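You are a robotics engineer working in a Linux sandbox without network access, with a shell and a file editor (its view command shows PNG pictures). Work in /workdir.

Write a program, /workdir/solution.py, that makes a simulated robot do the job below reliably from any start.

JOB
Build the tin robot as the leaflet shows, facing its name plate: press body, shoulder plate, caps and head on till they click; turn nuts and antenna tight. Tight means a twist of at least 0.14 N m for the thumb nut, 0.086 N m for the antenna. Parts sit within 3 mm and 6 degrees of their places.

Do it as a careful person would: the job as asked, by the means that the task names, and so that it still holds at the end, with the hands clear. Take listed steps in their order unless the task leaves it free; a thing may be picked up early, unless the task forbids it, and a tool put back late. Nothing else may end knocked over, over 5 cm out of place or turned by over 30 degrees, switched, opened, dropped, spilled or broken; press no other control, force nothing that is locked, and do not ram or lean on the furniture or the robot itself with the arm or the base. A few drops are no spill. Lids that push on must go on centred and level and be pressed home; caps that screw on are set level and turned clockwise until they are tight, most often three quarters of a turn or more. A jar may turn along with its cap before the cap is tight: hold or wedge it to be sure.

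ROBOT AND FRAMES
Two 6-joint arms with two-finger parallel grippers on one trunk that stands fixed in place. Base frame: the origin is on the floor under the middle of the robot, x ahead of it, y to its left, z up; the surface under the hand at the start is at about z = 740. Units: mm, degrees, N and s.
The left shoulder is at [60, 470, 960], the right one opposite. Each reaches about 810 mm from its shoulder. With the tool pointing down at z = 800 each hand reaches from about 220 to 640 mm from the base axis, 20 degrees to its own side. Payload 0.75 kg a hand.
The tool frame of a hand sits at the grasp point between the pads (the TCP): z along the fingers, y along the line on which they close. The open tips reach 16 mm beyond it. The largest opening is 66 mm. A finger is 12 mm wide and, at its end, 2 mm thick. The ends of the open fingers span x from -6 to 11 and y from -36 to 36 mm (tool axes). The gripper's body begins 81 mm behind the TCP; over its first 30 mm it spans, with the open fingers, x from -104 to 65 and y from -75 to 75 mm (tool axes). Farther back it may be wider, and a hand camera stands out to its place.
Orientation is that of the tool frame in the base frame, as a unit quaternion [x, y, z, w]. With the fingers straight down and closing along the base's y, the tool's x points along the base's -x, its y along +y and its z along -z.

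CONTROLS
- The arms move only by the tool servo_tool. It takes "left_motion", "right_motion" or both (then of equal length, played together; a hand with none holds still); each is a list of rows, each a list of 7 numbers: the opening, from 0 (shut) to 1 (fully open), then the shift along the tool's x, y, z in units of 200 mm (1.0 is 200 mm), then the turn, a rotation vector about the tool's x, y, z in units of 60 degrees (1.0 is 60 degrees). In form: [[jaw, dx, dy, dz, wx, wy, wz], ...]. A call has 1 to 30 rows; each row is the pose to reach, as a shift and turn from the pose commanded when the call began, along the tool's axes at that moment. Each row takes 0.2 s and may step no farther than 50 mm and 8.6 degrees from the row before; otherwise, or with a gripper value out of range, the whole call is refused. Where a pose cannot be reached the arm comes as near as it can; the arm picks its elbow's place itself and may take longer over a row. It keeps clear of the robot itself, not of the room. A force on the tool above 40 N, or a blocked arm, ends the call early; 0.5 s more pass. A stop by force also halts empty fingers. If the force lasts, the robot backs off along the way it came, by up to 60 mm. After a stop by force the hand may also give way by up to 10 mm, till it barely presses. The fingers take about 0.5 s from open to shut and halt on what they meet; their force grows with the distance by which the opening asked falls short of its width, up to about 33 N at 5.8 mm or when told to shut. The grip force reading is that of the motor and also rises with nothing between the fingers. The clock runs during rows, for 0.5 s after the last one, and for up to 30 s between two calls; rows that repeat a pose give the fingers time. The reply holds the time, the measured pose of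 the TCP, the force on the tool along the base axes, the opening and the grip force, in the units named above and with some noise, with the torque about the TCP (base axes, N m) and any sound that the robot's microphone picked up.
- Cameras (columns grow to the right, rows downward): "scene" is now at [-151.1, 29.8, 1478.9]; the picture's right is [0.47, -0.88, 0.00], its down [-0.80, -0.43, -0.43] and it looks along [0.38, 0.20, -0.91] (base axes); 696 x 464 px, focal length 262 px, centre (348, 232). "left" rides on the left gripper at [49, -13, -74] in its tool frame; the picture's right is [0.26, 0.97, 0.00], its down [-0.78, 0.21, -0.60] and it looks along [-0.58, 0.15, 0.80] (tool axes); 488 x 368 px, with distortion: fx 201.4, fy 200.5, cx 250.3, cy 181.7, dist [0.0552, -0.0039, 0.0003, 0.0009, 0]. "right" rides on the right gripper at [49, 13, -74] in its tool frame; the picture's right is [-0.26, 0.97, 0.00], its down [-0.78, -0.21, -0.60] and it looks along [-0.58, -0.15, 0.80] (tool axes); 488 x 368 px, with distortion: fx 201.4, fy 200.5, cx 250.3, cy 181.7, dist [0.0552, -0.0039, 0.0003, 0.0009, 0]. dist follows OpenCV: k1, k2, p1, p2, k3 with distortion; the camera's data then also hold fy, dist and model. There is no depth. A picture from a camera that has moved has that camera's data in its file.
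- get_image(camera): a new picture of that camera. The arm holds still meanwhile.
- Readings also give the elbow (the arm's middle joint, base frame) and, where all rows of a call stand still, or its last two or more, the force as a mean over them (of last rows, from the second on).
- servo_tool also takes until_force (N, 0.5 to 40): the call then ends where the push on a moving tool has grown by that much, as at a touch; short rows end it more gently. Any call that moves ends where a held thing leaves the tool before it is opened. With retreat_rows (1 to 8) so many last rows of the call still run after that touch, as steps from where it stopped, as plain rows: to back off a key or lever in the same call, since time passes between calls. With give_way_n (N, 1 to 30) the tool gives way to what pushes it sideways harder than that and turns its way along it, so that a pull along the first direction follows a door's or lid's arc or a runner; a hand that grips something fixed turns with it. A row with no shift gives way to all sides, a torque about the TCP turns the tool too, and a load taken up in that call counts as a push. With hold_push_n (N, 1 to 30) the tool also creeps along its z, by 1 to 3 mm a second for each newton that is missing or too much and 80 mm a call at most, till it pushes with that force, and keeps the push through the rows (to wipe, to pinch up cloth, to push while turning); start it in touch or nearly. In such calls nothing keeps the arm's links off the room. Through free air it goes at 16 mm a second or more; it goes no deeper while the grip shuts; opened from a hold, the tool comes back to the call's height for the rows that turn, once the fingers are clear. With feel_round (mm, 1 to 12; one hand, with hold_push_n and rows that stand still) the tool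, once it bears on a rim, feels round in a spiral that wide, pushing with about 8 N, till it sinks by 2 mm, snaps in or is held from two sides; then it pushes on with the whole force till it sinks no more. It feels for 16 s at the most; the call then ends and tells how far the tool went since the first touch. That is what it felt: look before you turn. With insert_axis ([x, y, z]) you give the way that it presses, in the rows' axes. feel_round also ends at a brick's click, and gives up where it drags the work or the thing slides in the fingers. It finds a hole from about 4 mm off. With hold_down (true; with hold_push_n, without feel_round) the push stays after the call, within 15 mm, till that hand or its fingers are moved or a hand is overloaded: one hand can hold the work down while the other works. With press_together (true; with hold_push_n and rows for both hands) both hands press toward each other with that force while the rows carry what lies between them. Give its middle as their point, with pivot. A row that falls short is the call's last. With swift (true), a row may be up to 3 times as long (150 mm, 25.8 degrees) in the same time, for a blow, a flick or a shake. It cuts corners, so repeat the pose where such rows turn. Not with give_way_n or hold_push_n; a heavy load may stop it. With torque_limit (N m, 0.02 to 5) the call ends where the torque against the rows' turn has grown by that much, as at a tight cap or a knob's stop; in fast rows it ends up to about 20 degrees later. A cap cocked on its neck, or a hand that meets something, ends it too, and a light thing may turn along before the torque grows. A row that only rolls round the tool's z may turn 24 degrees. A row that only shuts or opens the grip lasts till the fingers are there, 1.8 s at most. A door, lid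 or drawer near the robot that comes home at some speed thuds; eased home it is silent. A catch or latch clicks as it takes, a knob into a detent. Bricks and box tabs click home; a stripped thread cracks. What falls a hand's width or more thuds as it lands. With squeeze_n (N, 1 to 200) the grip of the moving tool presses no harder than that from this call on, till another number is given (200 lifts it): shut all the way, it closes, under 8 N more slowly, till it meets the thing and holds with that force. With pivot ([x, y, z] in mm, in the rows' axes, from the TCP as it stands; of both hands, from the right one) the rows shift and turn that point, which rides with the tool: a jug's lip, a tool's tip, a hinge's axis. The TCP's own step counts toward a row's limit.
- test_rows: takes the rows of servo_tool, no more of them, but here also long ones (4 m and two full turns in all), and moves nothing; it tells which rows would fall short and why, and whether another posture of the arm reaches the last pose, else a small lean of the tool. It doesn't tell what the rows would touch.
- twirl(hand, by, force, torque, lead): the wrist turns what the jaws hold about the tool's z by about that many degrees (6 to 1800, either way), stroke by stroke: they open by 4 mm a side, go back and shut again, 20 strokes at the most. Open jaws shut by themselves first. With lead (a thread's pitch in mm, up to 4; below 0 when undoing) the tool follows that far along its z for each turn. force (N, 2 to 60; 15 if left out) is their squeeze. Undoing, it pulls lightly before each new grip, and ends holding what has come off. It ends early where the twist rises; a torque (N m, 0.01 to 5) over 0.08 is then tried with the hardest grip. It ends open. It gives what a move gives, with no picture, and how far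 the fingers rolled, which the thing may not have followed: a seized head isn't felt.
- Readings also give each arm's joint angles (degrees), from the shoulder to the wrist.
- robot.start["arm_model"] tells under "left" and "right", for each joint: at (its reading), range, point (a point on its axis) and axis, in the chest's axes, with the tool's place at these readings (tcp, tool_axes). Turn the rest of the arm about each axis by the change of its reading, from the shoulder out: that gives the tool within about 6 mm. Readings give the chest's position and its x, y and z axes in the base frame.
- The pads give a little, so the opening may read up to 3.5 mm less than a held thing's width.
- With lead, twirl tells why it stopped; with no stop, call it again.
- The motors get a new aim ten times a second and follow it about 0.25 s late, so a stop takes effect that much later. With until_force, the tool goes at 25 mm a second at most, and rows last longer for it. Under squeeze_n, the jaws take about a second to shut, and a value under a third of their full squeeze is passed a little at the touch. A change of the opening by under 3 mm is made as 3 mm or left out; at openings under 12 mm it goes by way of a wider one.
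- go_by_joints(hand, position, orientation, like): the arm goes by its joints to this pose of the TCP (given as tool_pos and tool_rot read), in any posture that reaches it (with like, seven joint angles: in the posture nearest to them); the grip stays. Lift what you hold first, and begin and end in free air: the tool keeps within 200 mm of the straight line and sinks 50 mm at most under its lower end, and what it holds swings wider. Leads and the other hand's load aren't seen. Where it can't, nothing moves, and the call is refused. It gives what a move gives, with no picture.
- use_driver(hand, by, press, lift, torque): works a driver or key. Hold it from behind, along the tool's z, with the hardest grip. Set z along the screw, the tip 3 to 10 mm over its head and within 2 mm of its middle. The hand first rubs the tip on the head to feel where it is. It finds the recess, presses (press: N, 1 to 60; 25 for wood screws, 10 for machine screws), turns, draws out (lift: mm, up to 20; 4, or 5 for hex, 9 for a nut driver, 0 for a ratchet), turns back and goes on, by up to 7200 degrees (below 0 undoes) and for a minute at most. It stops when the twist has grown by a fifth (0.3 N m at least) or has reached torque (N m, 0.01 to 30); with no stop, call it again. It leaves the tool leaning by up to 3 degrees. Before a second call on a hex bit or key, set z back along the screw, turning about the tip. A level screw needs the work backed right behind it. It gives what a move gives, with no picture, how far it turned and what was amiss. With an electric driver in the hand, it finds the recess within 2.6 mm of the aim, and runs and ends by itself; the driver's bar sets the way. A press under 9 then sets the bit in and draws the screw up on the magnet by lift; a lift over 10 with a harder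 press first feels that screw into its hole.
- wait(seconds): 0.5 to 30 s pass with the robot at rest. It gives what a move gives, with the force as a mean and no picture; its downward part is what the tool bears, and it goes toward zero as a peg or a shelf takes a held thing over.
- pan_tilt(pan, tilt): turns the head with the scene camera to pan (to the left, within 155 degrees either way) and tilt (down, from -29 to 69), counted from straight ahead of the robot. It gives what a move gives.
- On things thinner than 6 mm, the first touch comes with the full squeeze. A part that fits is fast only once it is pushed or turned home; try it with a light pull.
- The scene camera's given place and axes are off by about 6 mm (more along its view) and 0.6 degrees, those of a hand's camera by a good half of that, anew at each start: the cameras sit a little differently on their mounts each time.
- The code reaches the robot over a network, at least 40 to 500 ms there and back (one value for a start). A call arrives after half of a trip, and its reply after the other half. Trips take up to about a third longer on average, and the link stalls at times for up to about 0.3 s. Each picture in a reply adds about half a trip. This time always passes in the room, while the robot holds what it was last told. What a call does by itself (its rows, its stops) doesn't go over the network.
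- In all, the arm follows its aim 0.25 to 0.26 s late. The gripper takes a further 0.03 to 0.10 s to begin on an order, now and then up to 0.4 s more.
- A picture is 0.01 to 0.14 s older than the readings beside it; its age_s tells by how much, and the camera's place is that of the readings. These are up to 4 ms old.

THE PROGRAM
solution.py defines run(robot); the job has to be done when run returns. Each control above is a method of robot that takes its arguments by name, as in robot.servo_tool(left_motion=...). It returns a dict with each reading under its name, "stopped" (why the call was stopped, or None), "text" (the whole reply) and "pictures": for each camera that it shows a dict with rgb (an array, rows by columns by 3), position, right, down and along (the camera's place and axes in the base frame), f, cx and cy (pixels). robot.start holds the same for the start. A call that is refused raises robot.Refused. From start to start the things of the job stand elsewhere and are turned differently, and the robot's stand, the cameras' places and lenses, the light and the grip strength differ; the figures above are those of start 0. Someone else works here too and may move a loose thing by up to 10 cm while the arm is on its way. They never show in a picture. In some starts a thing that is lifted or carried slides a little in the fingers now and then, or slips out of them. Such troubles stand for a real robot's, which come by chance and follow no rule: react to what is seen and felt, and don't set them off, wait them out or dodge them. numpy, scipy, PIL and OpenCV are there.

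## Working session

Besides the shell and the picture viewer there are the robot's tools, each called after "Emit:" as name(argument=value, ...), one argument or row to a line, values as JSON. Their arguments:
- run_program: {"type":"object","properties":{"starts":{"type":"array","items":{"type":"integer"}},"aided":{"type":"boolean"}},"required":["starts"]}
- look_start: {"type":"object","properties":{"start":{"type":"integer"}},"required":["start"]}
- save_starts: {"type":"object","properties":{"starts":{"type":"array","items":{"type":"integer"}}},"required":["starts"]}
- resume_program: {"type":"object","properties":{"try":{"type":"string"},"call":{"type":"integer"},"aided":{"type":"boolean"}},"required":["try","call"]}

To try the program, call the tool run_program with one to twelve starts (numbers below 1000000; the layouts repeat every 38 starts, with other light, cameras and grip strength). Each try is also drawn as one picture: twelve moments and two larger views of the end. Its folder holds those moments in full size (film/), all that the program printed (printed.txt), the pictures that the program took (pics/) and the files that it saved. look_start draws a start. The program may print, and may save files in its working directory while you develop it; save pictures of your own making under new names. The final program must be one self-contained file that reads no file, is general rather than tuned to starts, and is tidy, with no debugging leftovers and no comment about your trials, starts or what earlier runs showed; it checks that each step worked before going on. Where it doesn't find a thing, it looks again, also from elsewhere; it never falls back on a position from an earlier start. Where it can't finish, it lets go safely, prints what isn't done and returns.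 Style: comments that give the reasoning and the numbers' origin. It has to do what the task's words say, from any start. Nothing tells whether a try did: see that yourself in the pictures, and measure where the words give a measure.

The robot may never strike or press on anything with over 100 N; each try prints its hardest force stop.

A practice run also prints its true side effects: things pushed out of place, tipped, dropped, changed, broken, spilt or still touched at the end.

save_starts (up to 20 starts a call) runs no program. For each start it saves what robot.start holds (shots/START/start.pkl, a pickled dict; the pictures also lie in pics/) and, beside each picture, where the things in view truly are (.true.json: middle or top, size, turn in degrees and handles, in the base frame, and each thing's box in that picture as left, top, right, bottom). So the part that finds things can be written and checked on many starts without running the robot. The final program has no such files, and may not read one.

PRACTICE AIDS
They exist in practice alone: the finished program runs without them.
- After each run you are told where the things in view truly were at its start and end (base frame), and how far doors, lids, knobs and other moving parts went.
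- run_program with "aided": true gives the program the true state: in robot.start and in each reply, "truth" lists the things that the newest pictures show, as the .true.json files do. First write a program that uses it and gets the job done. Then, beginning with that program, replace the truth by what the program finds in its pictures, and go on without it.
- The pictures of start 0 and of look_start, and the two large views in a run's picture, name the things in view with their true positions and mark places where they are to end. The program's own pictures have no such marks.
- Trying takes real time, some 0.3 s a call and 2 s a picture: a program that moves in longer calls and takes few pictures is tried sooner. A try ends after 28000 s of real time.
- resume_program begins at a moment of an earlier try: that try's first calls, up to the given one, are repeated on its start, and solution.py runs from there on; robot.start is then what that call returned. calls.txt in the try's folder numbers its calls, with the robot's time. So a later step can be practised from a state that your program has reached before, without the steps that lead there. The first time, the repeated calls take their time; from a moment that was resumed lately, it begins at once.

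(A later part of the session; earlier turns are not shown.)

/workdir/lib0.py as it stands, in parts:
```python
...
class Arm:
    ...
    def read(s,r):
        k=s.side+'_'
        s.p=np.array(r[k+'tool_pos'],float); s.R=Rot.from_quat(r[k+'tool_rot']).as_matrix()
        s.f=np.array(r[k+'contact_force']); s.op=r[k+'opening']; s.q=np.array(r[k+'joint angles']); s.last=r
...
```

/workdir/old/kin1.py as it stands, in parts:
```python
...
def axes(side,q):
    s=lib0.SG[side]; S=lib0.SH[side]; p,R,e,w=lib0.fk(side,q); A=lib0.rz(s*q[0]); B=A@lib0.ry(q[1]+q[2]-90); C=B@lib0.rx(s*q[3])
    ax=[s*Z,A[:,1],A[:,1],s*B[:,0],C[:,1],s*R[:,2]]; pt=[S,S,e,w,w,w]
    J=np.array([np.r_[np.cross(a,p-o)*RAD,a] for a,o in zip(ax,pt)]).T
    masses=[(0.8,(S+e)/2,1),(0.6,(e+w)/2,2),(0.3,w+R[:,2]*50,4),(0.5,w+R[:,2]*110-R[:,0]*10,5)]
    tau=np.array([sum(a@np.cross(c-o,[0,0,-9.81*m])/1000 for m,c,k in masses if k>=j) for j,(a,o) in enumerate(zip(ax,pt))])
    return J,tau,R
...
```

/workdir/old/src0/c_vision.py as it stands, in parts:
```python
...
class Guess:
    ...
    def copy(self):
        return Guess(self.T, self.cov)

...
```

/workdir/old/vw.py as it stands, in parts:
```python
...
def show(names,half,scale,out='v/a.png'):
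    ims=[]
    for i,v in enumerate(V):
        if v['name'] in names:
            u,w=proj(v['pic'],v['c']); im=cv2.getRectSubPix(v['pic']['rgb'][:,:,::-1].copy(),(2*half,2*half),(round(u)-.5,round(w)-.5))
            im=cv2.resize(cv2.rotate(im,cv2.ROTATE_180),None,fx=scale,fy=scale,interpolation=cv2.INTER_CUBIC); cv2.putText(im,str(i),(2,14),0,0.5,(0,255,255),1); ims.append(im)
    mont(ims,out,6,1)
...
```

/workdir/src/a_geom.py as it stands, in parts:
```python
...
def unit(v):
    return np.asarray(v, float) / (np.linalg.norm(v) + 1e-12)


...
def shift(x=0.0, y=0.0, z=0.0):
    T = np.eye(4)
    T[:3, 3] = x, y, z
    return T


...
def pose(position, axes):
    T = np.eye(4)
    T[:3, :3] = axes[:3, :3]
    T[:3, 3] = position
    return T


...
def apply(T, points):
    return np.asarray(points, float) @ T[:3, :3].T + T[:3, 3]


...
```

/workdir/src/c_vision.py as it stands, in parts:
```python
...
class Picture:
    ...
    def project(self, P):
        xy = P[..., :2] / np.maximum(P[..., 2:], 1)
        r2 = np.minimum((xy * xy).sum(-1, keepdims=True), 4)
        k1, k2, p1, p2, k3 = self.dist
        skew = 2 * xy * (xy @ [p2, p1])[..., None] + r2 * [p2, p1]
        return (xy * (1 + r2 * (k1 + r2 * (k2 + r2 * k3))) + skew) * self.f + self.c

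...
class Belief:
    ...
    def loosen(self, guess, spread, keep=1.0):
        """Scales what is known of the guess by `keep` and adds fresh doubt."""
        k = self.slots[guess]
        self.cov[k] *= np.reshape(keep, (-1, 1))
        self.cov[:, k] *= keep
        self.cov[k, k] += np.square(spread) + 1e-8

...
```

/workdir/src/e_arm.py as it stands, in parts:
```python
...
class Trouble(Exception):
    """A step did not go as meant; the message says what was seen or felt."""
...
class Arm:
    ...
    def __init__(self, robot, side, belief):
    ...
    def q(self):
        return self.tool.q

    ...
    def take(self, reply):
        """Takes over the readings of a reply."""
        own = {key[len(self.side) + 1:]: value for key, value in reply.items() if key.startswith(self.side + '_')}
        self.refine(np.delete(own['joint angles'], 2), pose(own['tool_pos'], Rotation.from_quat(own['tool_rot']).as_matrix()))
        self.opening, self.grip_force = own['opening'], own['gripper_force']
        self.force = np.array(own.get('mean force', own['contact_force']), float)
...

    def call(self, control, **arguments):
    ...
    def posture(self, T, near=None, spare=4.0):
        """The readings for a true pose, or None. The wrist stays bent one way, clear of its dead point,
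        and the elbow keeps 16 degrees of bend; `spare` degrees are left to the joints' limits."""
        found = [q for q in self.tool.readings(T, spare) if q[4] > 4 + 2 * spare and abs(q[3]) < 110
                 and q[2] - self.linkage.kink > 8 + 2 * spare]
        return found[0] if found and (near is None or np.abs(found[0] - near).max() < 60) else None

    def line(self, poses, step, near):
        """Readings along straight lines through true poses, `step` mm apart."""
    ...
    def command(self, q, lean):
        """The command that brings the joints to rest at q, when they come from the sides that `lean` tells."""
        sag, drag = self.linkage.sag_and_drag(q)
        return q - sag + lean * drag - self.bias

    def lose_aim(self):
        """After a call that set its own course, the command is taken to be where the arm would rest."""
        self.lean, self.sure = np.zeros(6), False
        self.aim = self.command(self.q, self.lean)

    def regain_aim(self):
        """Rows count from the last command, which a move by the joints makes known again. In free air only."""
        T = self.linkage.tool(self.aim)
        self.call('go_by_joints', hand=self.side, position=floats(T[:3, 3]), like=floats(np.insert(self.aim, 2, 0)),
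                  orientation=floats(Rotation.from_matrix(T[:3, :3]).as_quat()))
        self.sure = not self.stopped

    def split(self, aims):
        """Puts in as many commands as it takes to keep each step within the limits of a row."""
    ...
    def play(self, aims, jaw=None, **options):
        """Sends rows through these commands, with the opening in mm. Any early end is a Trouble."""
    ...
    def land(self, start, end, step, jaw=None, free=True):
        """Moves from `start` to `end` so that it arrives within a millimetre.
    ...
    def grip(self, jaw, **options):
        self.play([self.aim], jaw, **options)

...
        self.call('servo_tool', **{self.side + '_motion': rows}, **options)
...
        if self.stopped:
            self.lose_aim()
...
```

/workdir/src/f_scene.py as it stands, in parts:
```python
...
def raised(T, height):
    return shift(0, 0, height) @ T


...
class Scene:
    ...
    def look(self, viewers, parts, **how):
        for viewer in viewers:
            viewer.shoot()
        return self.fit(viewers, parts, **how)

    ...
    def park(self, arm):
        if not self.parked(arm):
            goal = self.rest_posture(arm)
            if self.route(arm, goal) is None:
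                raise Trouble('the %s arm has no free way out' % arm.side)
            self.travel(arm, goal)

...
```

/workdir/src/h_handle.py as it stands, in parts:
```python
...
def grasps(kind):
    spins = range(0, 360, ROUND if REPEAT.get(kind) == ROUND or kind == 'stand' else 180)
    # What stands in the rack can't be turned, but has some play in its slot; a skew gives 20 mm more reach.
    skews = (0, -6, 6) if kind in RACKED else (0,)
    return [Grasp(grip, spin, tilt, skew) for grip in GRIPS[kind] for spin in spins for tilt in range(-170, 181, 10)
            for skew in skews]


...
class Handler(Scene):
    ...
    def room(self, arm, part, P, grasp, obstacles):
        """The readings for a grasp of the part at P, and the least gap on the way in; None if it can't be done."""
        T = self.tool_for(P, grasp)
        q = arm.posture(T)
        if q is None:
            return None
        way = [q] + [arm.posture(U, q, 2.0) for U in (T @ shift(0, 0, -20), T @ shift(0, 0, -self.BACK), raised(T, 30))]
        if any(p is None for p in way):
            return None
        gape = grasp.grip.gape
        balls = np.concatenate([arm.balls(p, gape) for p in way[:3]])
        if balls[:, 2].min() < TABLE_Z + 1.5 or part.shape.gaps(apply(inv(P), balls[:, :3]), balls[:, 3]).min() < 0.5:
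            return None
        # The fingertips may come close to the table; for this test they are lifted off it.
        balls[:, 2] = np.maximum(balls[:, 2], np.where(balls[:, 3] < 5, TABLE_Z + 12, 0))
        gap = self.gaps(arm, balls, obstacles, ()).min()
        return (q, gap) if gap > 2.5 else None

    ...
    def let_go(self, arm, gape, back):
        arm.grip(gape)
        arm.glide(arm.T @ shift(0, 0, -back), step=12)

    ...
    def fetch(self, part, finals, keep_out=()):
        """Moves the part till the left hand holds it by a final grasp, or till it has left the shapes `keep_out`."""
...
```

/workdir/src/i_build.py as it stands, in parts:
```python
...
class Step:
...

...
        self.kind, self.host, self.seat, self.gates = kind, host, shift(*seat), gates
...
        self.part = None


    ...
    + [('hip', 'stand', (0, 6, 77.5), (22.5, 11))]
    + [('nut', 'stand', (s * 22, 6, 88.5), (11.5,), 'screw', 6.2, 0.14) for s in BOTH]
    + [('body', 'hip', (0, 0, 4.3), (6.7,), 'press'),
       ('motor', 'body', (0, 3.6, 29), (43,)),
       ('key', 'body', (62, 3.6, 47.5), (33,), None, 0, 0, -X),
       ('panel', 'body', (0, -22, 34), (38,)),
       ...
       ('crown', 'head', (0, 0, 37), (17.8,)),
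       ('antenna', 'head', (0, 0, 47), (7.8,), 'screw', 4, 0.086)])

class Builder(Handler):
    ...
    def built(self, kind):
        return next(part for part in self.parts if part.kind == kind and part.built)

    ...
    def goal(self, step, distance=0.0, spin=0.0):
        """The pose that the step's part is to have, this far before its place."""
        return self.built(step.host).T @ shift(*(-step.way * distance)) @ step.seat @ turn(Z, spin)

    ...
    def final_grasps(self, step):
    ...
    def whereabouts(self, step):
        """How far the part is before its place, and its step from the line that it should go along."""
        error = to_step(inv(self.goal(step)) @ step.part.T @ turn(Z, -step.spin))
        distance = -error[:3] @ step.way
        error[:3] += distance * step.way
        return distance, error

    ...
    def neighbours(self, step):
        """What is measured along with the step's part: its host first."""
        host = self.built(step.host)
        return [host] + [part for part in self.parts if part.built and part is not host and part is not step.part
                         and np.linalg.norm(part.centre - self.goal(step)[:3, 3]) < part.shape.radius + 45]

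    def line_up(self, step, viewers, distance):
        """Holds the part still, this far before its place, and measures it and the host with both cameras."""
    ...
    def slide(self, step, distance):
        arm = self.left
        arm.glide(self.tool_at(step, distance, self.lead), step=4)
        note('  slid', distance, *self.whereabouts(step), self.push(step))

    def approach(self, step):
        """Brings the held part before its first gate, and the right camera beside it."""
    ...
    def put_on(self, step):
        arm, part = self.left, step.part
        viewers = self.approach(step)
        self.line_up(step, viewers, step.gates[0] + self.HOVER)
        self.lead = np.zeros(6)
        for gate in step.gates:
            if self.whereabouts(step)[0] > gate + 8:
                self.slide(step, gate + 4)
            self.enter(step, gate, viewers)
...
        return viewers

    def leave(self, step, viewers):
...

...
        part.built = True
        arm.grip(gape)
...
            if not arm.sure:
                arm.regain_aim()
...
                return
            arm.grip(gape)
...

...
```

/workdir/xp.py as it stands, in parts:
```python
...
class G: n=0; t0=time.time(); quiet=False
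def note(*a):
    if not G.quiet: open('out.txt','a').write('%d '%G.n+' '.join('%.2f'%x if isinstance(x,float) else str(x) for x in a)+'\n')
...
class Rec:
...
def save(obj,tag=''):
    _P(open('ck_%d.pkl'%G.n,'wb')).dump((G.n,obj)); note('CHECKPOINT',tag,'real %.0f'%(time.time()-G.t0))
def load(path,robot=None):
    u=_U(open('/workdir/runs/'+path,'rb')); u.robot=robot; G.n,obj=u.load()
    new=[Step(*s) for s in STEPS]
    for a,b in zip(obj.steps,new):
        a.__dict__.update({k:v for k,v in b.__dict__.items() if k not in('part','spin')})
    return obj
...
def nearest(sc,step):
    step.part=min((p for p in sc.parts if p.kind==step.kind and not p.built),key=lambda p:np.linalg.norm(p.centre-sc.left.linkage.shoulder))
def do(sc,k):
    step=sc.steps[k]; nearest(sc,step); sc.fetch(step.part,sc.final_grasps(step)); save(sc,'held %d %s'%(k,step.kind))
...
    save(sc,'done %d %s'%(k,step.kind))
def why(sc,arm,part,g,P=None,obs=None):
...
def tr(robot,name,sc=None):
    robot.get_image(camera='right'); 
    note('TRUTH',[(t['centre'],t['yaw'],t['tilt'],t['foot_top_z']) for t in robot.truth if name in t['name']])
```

```bash
cd /workdir; cat runs/026_start4/out.txt | cut -c1-220; cat runs/026_start4/printed.txt; grep '^#' runs/026_start4/log.txt
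```

```text
254 roll -320 q5 159.1 aim 160.0 [359.67 159.92 852.06] F [-0.1  0.8 -2.1] M [-0.06, -0.04, -0.06] 34.10 0.00 None
255     fit l hip 0.75/169 stand 0.85/119 nut 0.50/47 jump 2.0
255 [367.57 177.01 739.98] (np.float64(-0.3055648934533792), array([-0.16,  0.04,  0.  , -0.  , -0.01, 60.01]))
256 landed q5 160.1 aim 160.1 [356.71 156.91 850.21] F [ 1.  -0.7  2.3] M [0.1, 0.01, -0.05] 34.10 0.00 None
256 [356.24 157.18 850.67]
258 grip q5 160.0 aim 159.8 [356.6  157.71 850.24] F [ 0.03 -0.01  0.11] M [0.0, 0.0, -0.01] 17.90 16.60 None
259   >> servo_tool stopped in row 16 (left hand): the torque grew by the amount asked; the commanded pose is now the measured one
259 roll 300 q5 -21.9 aim -140.2 [355.4  156.83 850.19] F [-0.6  2.2 -0.8] M [-0.09, -0.08, -0.13] 17.90 16.40 stopped in row 16 (left hand): the torque grew by the amount asked; the commanded pose is now the measured on
260 TRUTH [([357.0, 156.0, 836.0], -47.0, 0, [829.0, 843.0]), ([534.0, 212.0, 747.0], -36.0, 0, [740.0, 754.0])]
260 CHECKPOINT run down real 522
261 hard q5 -21.3 aim -21.9 [355.41 156.82 850.19] F [ 0.28  0.21 -0.03] M [-0.08, 0.21, -0.14] 17.40 28.30 None
262 roll 2 q5 -22.3 aim -23.9 [355.5  156.73 850.18] F [ 0.  -0.8  0.4] M [0.08, 0.03, 0.21] 17.40 28.10 None
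263 roll 2 q5 -24.4 aim -25.9 [355.46 156.65 850.18] F [-1.  -1.1  1. ] M [0.09, 0.04, 0.24] 17.70 27.40 None
264 roll 3 q5 -27.1 aim -28.9 [355.43 156.57 850.18] F [ 0.4 -1.5  0.9] M [0.16, 0.08, 0.28] 17.70 27.60 None
265 roll 3 q5 -30.3 aim -31.9 [355.37 156.51 850.18] F [-0.8 -0.2  0.5] M [0.03, -0.04, 0.35] 17.70 28.20 None
266 roll 4 q5 -34.1 aim -35.9 [355.31 156.64 850.18] F [ 0.5 -0.7  0.9] M [0.01, 0.01, 0.38] 17.70 28.60 None
267 roll 4 q5 -37.9 aim -39.9 [355.26 156.99 850.19] F [-1.1  1.1  1.2] M [-0.05, -0.03, 0.4] 17.90 27.80 None
268 roll 5 q5 -43.3 aim -44.9 [354.9  157.86 850.21] F [-2.1  2.2  0.6] M [-0.04, 0.03, 0.4] 18.20 27.90 None
269 roll 5 q5 -48.0 aim -49.9 [355.25 158.63 850.33] F [-3.3  2.9 -0.4] M [-0.02, -0.04, 0.33] 18.50 27.90 None
270 roll 6 q5 -55.1 aim -55.9 [355.76 159.61 850.24] F [0.2 1.6 3.7] M [0.13, -0.01, 0.1] 18.20 28.10 None
271 roll 6 q5 -61.1 aim -61.9 [356.79 160.49 850.33] F [0.6 1.3 1.9] M [0.06, 0.1, 0.13] 17.40 28.10 None
272 roll 7 q5 -67.8 aim -68.9 [357.45 161.3  850.14] F [1.6 1.9 1.7] M [0.13, 0.11, 0.23] 16.90 28.60 None
273 roll 7 q5 -74.7 aim -75.9 [358.41 162.1  850.14] F [2.9 0.6 1.4] M [0.15, 0.2, 0.31] 16.90 28.10 None
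274 TRUTH [([357.0, 155.0, 836.0], -57.0, 0, [829.0, 843.0]), ([534.0, 212.0, 747.0], -36.0, 0, [740.0, 754.0])]
#253 servo_tool {'left_motion': 1} real 2.7
#254 servo_tool {'left_motion': 14} real 2.5
#255 get_image {'camera': 'left'} real 1.0
#256 servo_tool {'left_motion': 6} real 1.6
#257 servo_tool {'left_motion': 1, 'squeeze_n': 20} real 2.8
#258 servo_tool {'left_motion': 1} real 3.4
#259 servo_tool {'left_motion': 25, 'torque_limit': 0.08} real 20.9
#260 get_image {'camera': 'right'} real 1.7
#261 servo_tool {'left_motion': 1, 'squeeze_n': 200} real 3.8
#262 servo_tool {'left_motion': 2} real 2.6
#263 servo_tool {'left_motion': 2} real 2.9
#264 servo_tool {'left_motion': 3} real 3.6
#265 servo_tool {'left_motion': 3} real 3.6
#266 servo_tool {'left_motion': 4} real 4.2
#267 servo_tool {'left_motion': 4} real 4.3
#268 servo_tool {'left_motion': 5} real 4.4
#269 servo_tool {'left_motion': 5} real 4.1
#270 servo_tool {'left_motion': 6} real 4.7
#271 servo_tool {'left_motion': 6} real 4.5
#272 servo_tool {'left_motion': 7} real 5.0
#273 servo_tool {'left_motion': 7} real 5.3
#274 get_image {'camera': 'right'} real 1.3
```

```bash
cd /workdir; python - <<'E'
p='src/e_arm.py'; s=open(p).read()
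s=s.replace("""        self.force = np.array(own.get('mean force', own['contact_force']), float)
""","""        self.force = np.array(own.get('mean force', own['contact_force']), float)
        self.twist = -self.T[:3, 2] @ own['ft_torque']      # Positive where something resists a clockwise roll.
""")
s+='''
    def roll(self, by, rate, **options):
        """Turns the wrist alone, clockwise by so many degrees, `rate` to a row. Returns whether it was stopped."""
        count = max(math.ceil(abs(by) / rate), 1)
        rows = [[self.jaw / self.FULL, 0, 0, 0, 0, 0, float(by * k / count / 60)] for k in range(1, count + 1)]
        self.call('servo_tool', **{self.side + '_motion': rows}, **options)
        self.aim = self.aim + [0, 0, 0, 0, 0, by * self.linkage.sign]
        if self.stopped:
            self.lose_aim()
        return bool(self.stopped)
'''
open(p,'w').write(s)
p='src/i_build.py'; s=open(p).read()
s=s.replace("""    def __init__(self, kind, host, seat, gates, finish=None, way=-Z, torque=0.0):
        self.kind, self.host, self.seat, self.gates = kind, host, shift(*seat), gates
        self.finish, self.way, self.torque = finish, way, torque
""","""    def __init__(self, kind, host, seat, gates, finish=None, stop=0.0, torque=0.0, way=-Z):
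        self.kind, self.host, self.seat, self.gates = kind, host, shift(*seat), gates
        self.finish, self.stop, self.way, self.torque = finish, stop, way, torque
""")
s=s.replace("(11.5,), 'screw', -Z, 0.14)","(11.5,), 'screw', 6.2, 0.14)").replace("(7.8,), 'screw', -Z, 0.086)","(7.8,), 'screw', 4, 0.086)").replace("(33,), None, -X)","(33,), None, 0, 0, -X)")
s=s.replace("        self.slide(step, -1.5)\n","        self.slide(step, step.stop - 1.5)\n")
s+='''
    def screw(self, step):
        """Runs the part down its thread in strokes of the wrist, then tightens it by the torque that is read."""
        arm, part, stand = self.left, step.part, self.built('stand')
        gape, sense = arm.grasp.grip.width + 14, arm.linkage.sign
        self.put(part, self.built(step.host), shift(0, 0, step.stop) @ step.seat, [0.3, 0.3, 1, 0.3, 0.3, 1])
        part.built = True
        arm.grip(gape)
        self.park(self.right)
        for _ in range(16):
            if not arm.sure:
                arm.regain_aim()
            arm.roll(-165 - sense * arm.aim[5], 23.5)
            # A stroke may rock the stand along by some millimetres, so it is measured anew.
            self.belief.loosen(stand.guess, [2, 2, 0, 0, 0, 1.5])
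            self.belief.loosen(part.guess, [0, 0, 1, 0, 0, 0])
            self.look([arm], self.neighbours(step) + [part], reaches=(8, 4, 2), search=16)
            # With the fingertips 6 mm over the seat, the pads hold the part all the way down its thread.
            axis = self.goal(step)
            ahead = unit(np.cross(arm.T[:3, 1], -axis[:3, 2]))
            T = pose(apply(axis, [0, 0, 6 + 16.2]), np.c_[ahead, np.cross(ahead, axis[:3, 2]), -axis[:3, 2]])
            arm.land(raised(T, 6), T, 2, free=False)
            arm.lean = np.zeros(6)
            # This squeeze slips at about 1.6 times the torque that is asked for, which spares the thread.
            arm.play([arm.command(arm.posture(T, None, 0.5), arm.lean)] * 3, 0, squeeze_n=round(2700 * step.torque / arm.grasp.grip.width))
            stopped = arm.roll(300, 16, torque_limit=0.08)
            note('  stroke', self.whereabouts(step)[0], arm.T[:3, 3] - T[:3, 3], arm.opening, arm.q[5], arm.twist, stopped)
            if stopped and self.tighten(step):
                self.let_go(arm, gape, 40)
                return
            arm.grip(gape)
        raise Trouble('the %s does not get tight' % step.kind)

    def tighten(self, step):
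        """The wrist's own friction reads as up to 0.08 N m, and the reading scatters by 0.03 N m."""
        arm, twists = self.left, []
        arm.grip(0, squeeze_n=200)
        while len(twists) < 9 and abs(arm.aim[5]) < 170:
            arm.roll(3, 1.5)
            twists.append(arm.twist)
            note('  twist', arm.twist, arm.q[5], arm.aim[5])
            if len(twists) > 1 and np.mean(twists[-2:]) > step.torque + 0.12:
                return True
        return False
'''
open(p,'w').write(s)
p='xp.py'; s=open(p).read()
s=s.replace("""    sc.leave(step,sc.put_on(step)); save""","""    v=sc.put_on(step); save(sc,'in %d'%k)
    if step.finish=='screw': sc.screw(step)
    elif step.finish=='press': sc.press(step,v)
    else: sc.leave(step,v)
    save""")
open(p,'w').write(s)
E
cat > solution.py <<'E'
import sys; sys.path.insert(0,'/workdir')
from xp import *
def run(robot):
    robot=Rec(robot); sc=load('026_start4/ck_260.pkl',robot); L,R=sc.arms
    L.lose_aim(); note(sc.tighten(sc.steps[5])); sc.let_go(L,34,40); save(sc,'done 5')
    do(sc,6); tr(robot,'nut')
    step=sc.steps[7]; nearest(sc,step); sc.fetch(step.part,sc.final_grasps(step)); save(sc,'held body')
E
```

```text
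(no output)
```

Emit:
resume_program(
  try="026_start4",
  call=260,
  aided=true,
)

```text
start 4: the program crashed; ended at 714 s after 77 calls; force stops 0; side effects: none; picture: runs/027_start4/film.png
truly, at the start (base frame, mm): robot stand middle [473.0, 48.0, 790.0], turned 89.0 degrees; robot foot middle [609.0, 535.0, 748.0], turned 17.0 degrees; robot leg middle [460.0, 176.0, 763.0], turned -55.0 degrees; robot foot middle [472.0, 274.0, 748.0], turned 100.0 degrees; robot leg middle [596.0, 176.0, 763.0], turned -75.0 degrees; hip plate middle [346.0, 111.0, 745.0], turned -47.0 degrees; spring motor middle [315.0, 293.0, 757.0], turned 157.0 degrees; chest panel middle [631.0, 401.0, 761.0], turned -84.0 degrees; winding key middle [639.0, 328.0, 763.0], turned -84.0 degrees; robot arm middle [423.0, -224.0, 748.0], turned -83.0 degrees; robot arm middle [579.0, 4.0, 748.0], turned -1.0 degrees; neck ring middle [418.0, -162.0, 745.0], turned -12.0 degrees; crown disc middle [647.0, 157.0, 745.0], turned -103.0 degrees; thumb nut middle [406.0, 301.0, 747.0], turned 54.0 degrees; thumb nut middle [534.0, 212.0, 747.0], turned -36.0 degrees; robot body middle [440.0, 504.0, 768.0], turned 105.0 degrees
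truly, at the end (base frame, mm): robot stand middle [366.0, 178.0, 790.0], turned 78.0 degrees; robot foot middle [376.0, 198.0, 764.0], turned 78.0 degrees; robot leg middle [356.0, 158.0, 795.0], turned -109.0 degrees; robot foot middle [367.0, 155.0, 764.0], turned 78.0 degrees; robot leg middle [365.0, 201.0, 795.0], turned -132.0 degrees; hip plate middle [361.0, 179.0, 823.0], turned -102.0 degrees; spring motor middle [315.0, 293.0, 757.0], turned 157.0 degrees; chest panel middle [631.0, 401.0, 761.0], turned -84.0 degrees; winding key middle [639.0, 328.0, 763.0], turned -84.0 degrees; robot arm middle [423.0, -224.0, 748.0], turned -83.0 degrees; robot arm middle [579.0, 4.0, 748.0], turned -1.0 degrees; neck ring middle [418.0, -162.0, 745.0], turned -12.0 degrees; crown disc middle [647.0, 157.0, 745.0], turned -103.0 degrees; thumb nut middle [356.0, 158.0, 836.0], turned -48.0 degrees; thumb nut middle [365.0, 201.0, 836.0], turned -45.0 degrees; robot body middle [440.0, 504.0, 768.0], turned 105.0 degrees
Traceback (most recent call last):
  File "solution.py", line 7, in run
    step=sc.steps[7]; nearest(sc,step); sc.fetch(step.part,sc.final_grasps(step)); save(sc,'held body')
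                                        ~~~~~~~~^^^^^^^^^^^^^^^^^^^^^^^^^^^^^^^^^
  File "/workdir/src/h_handle.py", line 294, in fetch
    arm, grasp, place = self.next_move(part, finals, keep_out)
                        ~~~~~~~~~~~~~~^^^^^^^^^^^^^^^^^^^^^^^^
  File "/workdir/src/h_handle.py", line 197, in next_move
    raise Trouble('no hand can get at the %s' % part.kind)
dev.Trouble: no hand can get at the body
```

```bash
cd /workdir; cat runs/027_start4/out.txt | cut -c1-220; cat runs/027_start4/printed.txt
```

```text
262   twist 0.22 -23.08 -24.91
263   twist 0.25 -25.99 -27.91
264   twist 0.32 -29.12 -30.91
264 True
266 CHECKPOINT done 5 real 49
266 move nut left [0.  0.  8.5] 90 0 [534.  212.  747.2] False
269     fit l nut 0.82/48 jump 0.3
270   grasp miss [-0.45 -1.5  -0.75 -0.07 -0.27  0.17] [ 0.5 -0.3  1.6] [ 0.16  0.05  0.08  0.13 -0.22  0.05]
273     fit l nut 0.75/48 jump 0.6
273   in hand [-0.76 -0.01 -0.89  0.11 -0.41 -0.05] 19.00
273 CHECKPOINT held 6 nut real 59
275     fit l nut 0.68/48 stand 0.85/78 foot 0.00/0 leg 0.00/0 leg 0.00/0 hip 0.75/202 nut 0.72/12 jump 1.4
275   in hand [-0.68 -0.   -1.03 -0.04 -0.55 -0.07] 19.00
279     fit lr nut 0.65/59 stand 0.84/174 foot 0.70/31 leg 0.62/15 leg 0.00/0 hip 0.74/344 nut 0.45/25 jump 1.4
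279   in hand [-1.   -0.07 -0.47 -0.11 -0.66 -0.08] 19.00
279   lined up 18.93 [ 1.84 -0.29  0.    0.12  0.05 -0.06] [0.4  0.29 0.58 1.02 0.99 1.11]
280   peck 0 depth -0.1 push 12.8 [ 0.44 -1.39  0.   -0.31 -0.02  0.14] [0. 0. 0.] [0. 0. 0.]
281   peck 1 depth 4.6 push 0.3 [ 0.02  0.97  0.    0.02 -0.16  0.12] [0. 0. 0.] [-0.22  0.69  0.  ]
282   slid 4.70 6.44 [-0.02  1.07  0.    0.01 -0.15  0.22] 9.80
282 CHECKPOINT in 6 real 84
286     fit l stand 0.81/57 foot 0.78/86 leg 0.00/0 leg 0.00/0 hip 0.73/288 nut 0.53/66 nut 0.58/69 jump 2.8
289   stroke 6.37 [ 0.31  1.29 -0.32] 17.90 -134.76 0.07 False
292     fit l stand 0.83/64 foot 0.81/87 leg 0.00/0 leg 0.00/0 hip 0.71/281 nut 0.55/66 nut 0.56/69 jump 2.4
295   stroke 5.33 [ 0.57  1.45 -0.65] 18.20 -135.10 0.05 False
298     fit l stand 0.83/62 foot 0.73/84 leg 0.00/0 leg 0.00/0 hip 0.70/286 nut 0.52/76 nut 0.53/69 jump 1.9
301   stroke 4.57 [-0.15  1.02 -0.71] 19.00 -134.99 0.07 False
304     fit l stand 0.82/59 foot 0.80/86 leg 0.00/0 leg 0.00/0 hip 0.71/291 nut 0.52/82 nut 0.50/69 jump 1.8
307   stroke 3.75 [-1.06  1.18 -0.88] 17.70 -134.99 0.06 False
310     fit l stand 0.84/60 foot 0.79/85 leg 0.00/0 leg 0.00/0 hip 0.72/299 nut 0.52/80 nut 0.46/70 jump 1.8
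313   stroke 2.82 [-1.28  1.61 -0.82] 18.70 -134.38 0.14 False
316     fit l stand 0.84/60 foot 0.80/85 leg 0.00/0 leg 0.00/0 hip 0.71/298 nut 0.50/85 nut 0.47/67 jump 1.8
319   stroke 1.83 [-2.28  1.7  -0.75] 19.00 -135.25 0.10 False
322     fit l stand 0.83/63 foot 0.80/84 leg 0.00/0 leg 0.00/0 hip 0.71/296 nut 0.49/83 nut 0.50/65 jump 1.6
325   stroke 0.95 [-0.22  1.15 -1.36] 17.70 -134.43 0.06 False
328     fit l stand 0.84/59 foot 0.80/85 leg 0.00/0 leg 0.00/0 hip 0.71/302 nut 0.49/87 nut 0.50/68 jump 1.5
331   >> servo_tool stopped in row 7 (left hand): the torque grew by the amount asked; the commanded pose is now the measured one
331   stroke 0.28 [ 0.12 -0.49  0.15] 17.90 66.38 -0.15 True
333   twist 0.25 64.61 63.42
334   twist 0.29 61.27 60.42
336 CHECKPOINT done 6 nut real 293
337 TRUTH [([356.0, 158.0, 836.0], -48.0, 0, [829.0, 843.0]), ([365.0, 201.0, 836.0], -45.0, 0, [829.0, 843.0])]
Traceback (most recent call last):
  File "solution.py", line 7, in run
    step=sc.steps[7]; nearest(sc,step); sc.fetch(step.part,sc.final_grasps(step)); save(sc,'held body')
                                        ~~~~~~~~^^^^^^^^^^^^^^^^^^^^^^^^^^^^^^^^^
  File "/workdir/src/h_handle.py", line 294, in fetch
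    arm, grasp, place = self.next_move(part, finals, keep_out)
                        ~~~~~~~~~~~~~~^^^^^^^^^^^^^^^^^^^^^^^^
  File "/workdir/src/h_handle.py", line 197, in next_move
    raise Trouble('no hand can get at the %s' % part.kind)
dev.Trouble: no hand can get at the body
```

```bash
cd /workdir; cat > t2.py <<'E'
from xp import *
class Fake:
    start=pickle.load(open('shots/4/start.pkl','rb')); Refused=KeyError
G.quiet=True
sc=load('027_start4/ck_336.pkl',Fake); step=sc.steps[7]; nearest(sc,step); p=step.part
print(p.T, len(sc.final_grasps(step)))
for g in grasps('body'):
    if abs(g.tilt) in (40,50) and (p.T@g.H)[2,2]<0: print(g.grip.centre,g.spin,g.tilt,why(sc,sc.left,p,g))
E
python t2.py
```

```text
[[ -0.26  -0.     0.97 405.23]
 [  0.97  -0.     0.26 494.68]
 [  0.     1.     0.   768.  ]
 [  0.     0.     0.     1.  ]] 2
[ 0.  0. 62.] 0 -50 ik
[ 0.  0. 62.] 0 -40 ik
[ 0.  0. 62.] 0 40 ik
[ 0.  0. 62.] 0 50 ik
[ 0.  0. 62.] 180 40 ik
[ 0.  0. 62.] 180 50 ik
[-38.4 -11.   62. ] 0 -50 low 12.4 self 0.4 fix 30.0 tab 22.8
[-38.4 -11.   62. ] 0 -40 ik
[-38.4 -11.   62. ] 180 40 ik2
[-38.4 -11.   62. ] 180 50 low 11.6 self -2.4 fix 30.0 tab 26.5
[ 38.4 -11.   62. ] 0 -50 low 12.4 self 0.4 fix 30.0 tab 22.8
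[ 38.4 -11.   62. ] 0 -40 ik2
[ 38.4 -11.   62. ] 180 40 ik
[ 38.4 -11.   62. ] 180 50 ik
```

```bash
cd /workdir; sed -i 's/balls\[:, 3\]).min() < 0.5:/balls[:, 3]).min() < 0:/' src/h_handle.py; cat > solution.py <<'E'
import sys; sys.path.insert(0,'/workdir')
from xp import *
def run(robot):
    robot=Rec(robot); sc=load('027_start4/ck_336.pkl',robot); L,R=sc.arms
    step=sc.steps[7]; nearest(sc,step); sc.fetch(step.part,sc.final_grasps(step)); save(sc,'held body')
    v=sc.approach(step); sc.line_up(step,v,18); save(sc,'lined body')
E
```

```text
(no output)
```

Emit:
resume_program(
  try="027_start4",
  call=336,
  aided=true,
)

```text
start 4: the program ran to its end; ended at 765 s after 29 calls; force stops 0; side effects: tin body is still touched; picture: runs/028_start4/film.png
truly, at the start (base frame, mm): robot stand middle [473.0, 48.0, 790.0], turned 89.0 degrees; robot foot middle [609.0, 535.0, 748.0], turned 17.0 degrees; robot leg middle [460.0, 176.0, 763.0], turned -55.0 degrees; robot foot middle [472.0, 274.0, 748.0], turned 100.0 degrees; robot leg middle [596.0, 176.0, 763.0], turned -75.0 degrees; hip plate middle [346.0, 111.0, 745.0], turned -47.0 degrees; spring motor middle [315.0, 293.0, 757.0], turned 157.0 degrees; chest panel middle [631.0, 401.0, 761.0], turned -84.0 degrees; winding key middle [639.0, 328.0, 763.0], turned -84.0 degrees; robot arm middle [423.0, -224.0, 748.0], turned -83.0 degrees; robot arm middle [579.0, 4.0, 748.0], turned -1.0 degrees; neck ring middle [418.0, -162.0, 745.0], turned -12.0 degrees; crown disc middle [647.0, 157.0, 745.0], turned -103.0 degrees; thumb nut middle [406.0, 301.0, 747.0], turned 54.0 degrees; thumb nut middle [534.0, 212.0, 747.0], turned -36.0 degrees; robot body middle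 [440.0, 504.0, 768.0], turned 105.0 degrees
truly, at the end (base frame, mm): robot stand middle [366.0, 178.0, 790.0], turned 78.0 degrees; robot foot middle [376.0, 198.0, 764.0], turned 78.0 degrees; robot leg middle [356.0, 158.0, 795.0], turned -109.0 degrees; robot foot middle [367.0, 155.0, 764.0], turned 78.0 degrees; robot leg middle [365.0, 201.0, 795.0], turned -132.0 degrees; hip plate middle [361.0, 179.0, 823.0], turned -102.0 degrees; spring motor middle [315.0, 293.0, 757.0], turned 157.0 degrees; chest panel middle [631.0, 401.0, 761.0], turned -84.0 degrees; winding key middle [639.0, 328.0, 763.0], turned -84.0 degrees; robot arm middle [423.0, -224.0, 748.0], turned -83.0 degrees; neck ring middle [418.0, -162.0, 745.0], turned -12.0 degrees; crown disc middle [647.0, 157.0, 745.0], turned -103.0 degrees; thumb nut middle [356.0, 158.0, 836.0], turned -48.0 degrees; thumb nut middle [365.0, 201.0, 836.0], turned -45.0 degrees; robot body middle [360.0, 180.0, 875.0], turned -102.0 degrees; shoulder plate middle [329.0, -38.0, 758.0], turned 65.0 degrees
```

```bash
cd /workdir; cat runs/028_start4/out.txt | cut -c1-220; cat runs/028_start4/printed.txt; ls runs/028_start4
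```

```text
336 move body left [ 38.4 -11.   62. ] 0 -50 [440. 504. 768.] [440. 510. 740.]
339     fit l body 0.75/199 jump 0.9
340   grasp miss [ 1.26  0.84 -1.05 -0.15  0.07 -0.16] [ 9.1  2.2 -3.1] [ 0.06 -0.01  0.05  0.09 -0.09 -0.  ]
343     fit l body 0.83/112 jump 0.7
343   in hand [-0.22 -2.27  0.33  0.26  0.13  0.69] 3.40
345     fit l body 0.80/104 jump 1.6
345   in hand [ 0.21 -3.24  0.23  0.49 -0.27  1.19] 3.40
346   set down miss [-0.34  0.35  0.31  0.12 -0.29  0.05] [-8.8  1.1  5.7]
348 move body left [ 0.  0. 62.] 180 0 [439.36 510.01 776.  ] False
350     fit l body 0.79/204 jump 1.0
352     fit l body 0.76/208 jump 0.3
353   grasp miss [ 0.75 -0.74 -0.45  0.04  0.13 -0.36] [0.4 0.3 1.9] [ 0.08 -0.01  0.02  0.15 -0.05  0.09]
356     fit l body 0.71/243 jump 0.7
356   in hand [-1.83 -0.   -0.1  -0.12  0.18 -0.29] 55.60
356 CHECKPOINT held body real 314
358     fit l body 0.72/243 hip 0.81/24 stand 0.86/44 foot 0.00/0 leg 0.00/0 foot 0.31/2 leg 0.00/0 nut 0.00/0 nut 0.00/0 jump 0.4
358   in hand [-1.88 -0.09 -0.17 -0.21  0.24 -0.24] 55.60
362     fit lr body 0.72/336 hip 0.75/130 stand 0.82/92 foot 0.81/61 leg 0.69/53 foot 0.81/133 leg 0.76/19 nut 0.23/3 nut 0.00/0 jump 2.7
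362   in hand [-1.5  -0.11 -0.02 -0.32 -0.11 -0.02] 55.60
362   lined up 11.78 [ 0.36 -1.32  0.   -0.27 -0.39  0.18] [0.31 0.35 0.27 0.3  0.22 0.19]
365     fit lr body 0.71/337 hip 0.72/101 stand 0.82/92 foot 0.82/60 leg 0.71/52 foot 0.81/132 leg 0.77/19 nut 0.70/8 nut 0.27/2 jump 1.7
365   in hand [-1.82 -0.12 -0.14 -0.27  0.17 -0.2 ] 55.60
365   lined up 16.93 [ 0.56 -0.32  0.   -0.09  0.23 -0.21] [0.3  0.33 0.24 0.28 0.22 0.17]
365 CHECKPOINT lined body real 338
calls.txt
ck_356.pkl
ck_365.pkl
film
film.png
joints.txt
log.txt
out.txt
ov_0339l.jpg
ov_0343l.jpg
ov_0345l.jpg
ov_0350l.jpg
ov_0352l.jpg
ov_0356l.jpg
ov_0358l.jpg
ov_0362l.jpg
ov_0362r.jpg
ov_0365l.jpg
ov_0365r.jpg
pics
printed.txt
solution.py
```

```bash
cd /workdir; cat mont.py; ls runs/028_start4/pics | tail -12; cat > show.py <<'E'
import sys,cv2,numpy as np
# usage: show.py out cols scale files... (crop with file:x0,y0,x1,y1)
out,cols,h=sys.argv[1],int(sys.argv[2]),int(sys.argv[3]); ims=[]
for f in sys.argv[4:]:
    f,*c=f.split(':'); im=cv2.imread(f)
    if 'pics/' in f and 'scene' not in f: im=cv2.rotate(im,cv2.ROTATE_180)
    if c: x0,y0,x1,y1=map(int,c[0].split(',')); im=im[y0:y1,x0:x1]
    im=cv2.resize(im,(int(im.shape[1]*h/im.shape[0]),h),interpolation=cv2.INTER_CUBIC if h>im.shape[0] else cv2.INTER_AREA); cv2.putText(im,f.split('/')[-1],(4,14),0,.45,(0,255,255),1); ims.append(im)
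w=max(i.shape[1] for i in ims); ims=[np.pad(i,((0,0),(0,w-i.shape[1]),(0,0))) for i in ims]
while len(ims)%cols: ims.append(ims[0]*0)
cv2.imwrite(out,np.vstack([np.hstack(ims[i:i+cols]) for i in range(0,len(ims),cols)]))
E
r=runs/028_start4; python show.py v/a.png 2 520 $r/ov_0343l.jpg $r/ov_0352l.jpg $r/ov_0365l.jpg $r/ov_0365r.jpg
```

```text
import sys,cv2,numpy as np
def mont(files,out,cols=2,scale=1.0,crop=None,label=True):
    ims=[]
    for f in files:
        im=cv2.imread(f) if isinstance(f,str) else f
        if crop: im=im[crop[1]:crop[3],crop[0]:crop[2]]
        im=cv2.resize(im,None,fx=scale,fy=scale,interpolation=cv2.INTER_CUBIC if scale>=1 else cv2.INTER_AREA)
        if label and isinstance(f,str): cv2.putText(im,'/'.join(f.split('/')[-3:]).replace('pics/',''),(2,12),0,0.45,(0,255,255),1)
        ims.append(im)
    h=max(i.shape[0] for i in ims); w=max(i.shape[1] for i in ims)
    rows=(len(ims)+cols-1)//cols
    M=np.zeros((rows*h,cols*w,3),np.uint8)
    for k,i in enumerate(ims):
        M[k//cols*h:k//cols*h+i.shape[0],k%cols*w:k%cols*w+i.shape[1]]=i
    cv2.imwrite(out,M)
if __name__=='__main__':
    mont(sys.argv[4:],sys.argv[1],int(sys.argv[2]),float(sys.argv[3]))
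417_left.json
417_left.png
419_left.json
419_left.png
422_left.json
422_left.png
423_right.json
423_right.png
425_left.json
425_left.png
426_right.json
426_right.png
```

View /workdir/v/a.png

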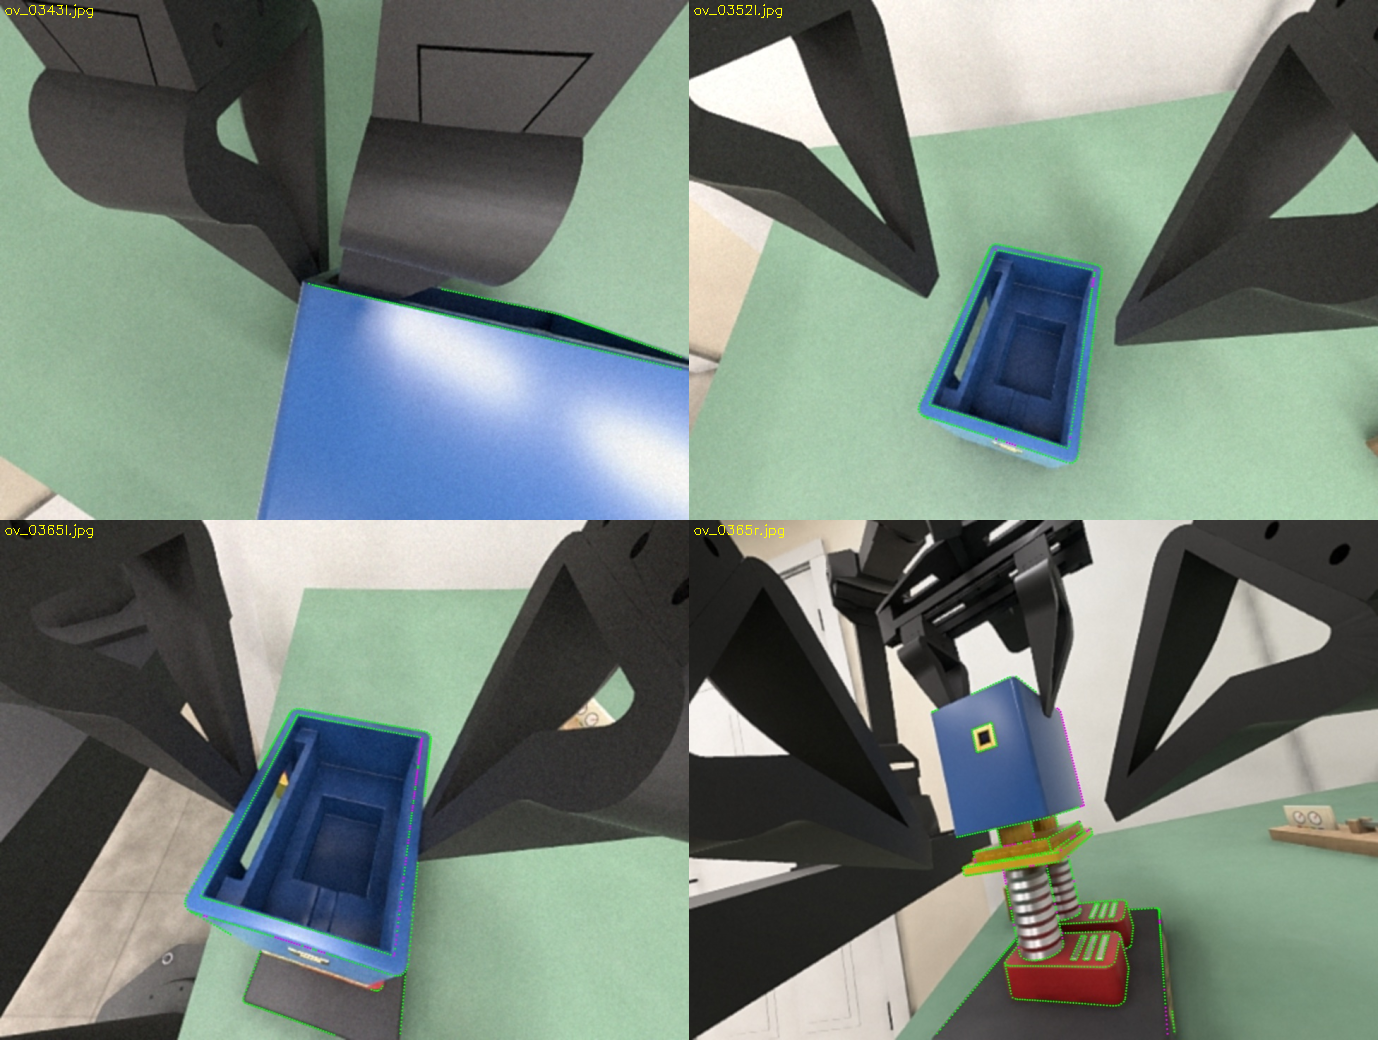

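```bash
cd /workdir; ls runs/028_start4/pics/*.png | tr '\n' ' '; cat > t2.py <<'E'
from xp import *
class Fake:
    start=pickle.load(open('shots/4/start.pkl','rb')); Refused=KeyError
G.quiet=True
sc=load('028_start4/ck_365.pkl',Fake); p=sc.steps[7].part; L=sc.left
def ortho(pic,C,z,axes=(0,1),rng=((-45,45),(-32,32)),s=12,gain=1.0):
    "C: part in camera; resample plane z=const"
    u=np.arange(rng[0][0],rng[0][1],1/s); v=np.arange(rng[1][1],rng[1][0],-1/s); U,V=np.meshgrid(u,v); P=np.full(U.shape+(3,),float(z)); P[...,axes[0]]=U; P[...,axes[1]]=V
    uv=pic.project(apply(C,P)).astype(np.float32); im=cv2.remap(pic.rgb,uv,None,cv2.INTER_CUBIC)
    im=np.clip(255*(np.clip(im,0,255)/255*gain)**.7,0,255).astype(np.uint8)[:,:,::-1].copy()
    for a in range(int(rng[0][0]//5*5),rng[0][1],5): x=int((a-rng[0][0])*s); cv2.line(im,(x,0),(x,12),(0,255,255)); cv2.putText(im,str(a),(x+2,22),0,.35,(0,255,255))
    for a in range(int(rng[1][0]//5*5),rng[1][1],5): y=int((rng[1][1]-a)*s); cv2.line(im,(0,y),(12,y),(0,255,255)); cv2.putText(im,str(a),(14,y+4),0,.35,(0,255,255))
    return im
C=inv(L.T@L.mount.value)@p.T; print(inv(C)[:3,3])
cv2.imwrite('v/a.png',ortho(L.picture,C,72,rng=((-50,50),(-35,35)),s=14,gain=1.6))
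pickle.dump((L.picture,C),open('v/body365.pkl','wb'))
E
python t2.py
```

```text
runs/028_start4/pics/399_left.png runs/028_start4/pics/403_left.png runs/028_start4/pics/405_left.png runs/028_start4/pics/410_left.png runs/028_start4/pics/412_left.png runs/028_start4/pics/417_left.png runs/028_start4/pics/419_left.png runs/028_start4/pics/422_left.png runs/028_start4/pics/423_right.png runs/028_start4/pics/425_left.png runs/028_start4/pics/426_right.png [ 46.73  13.7  148.53]
```

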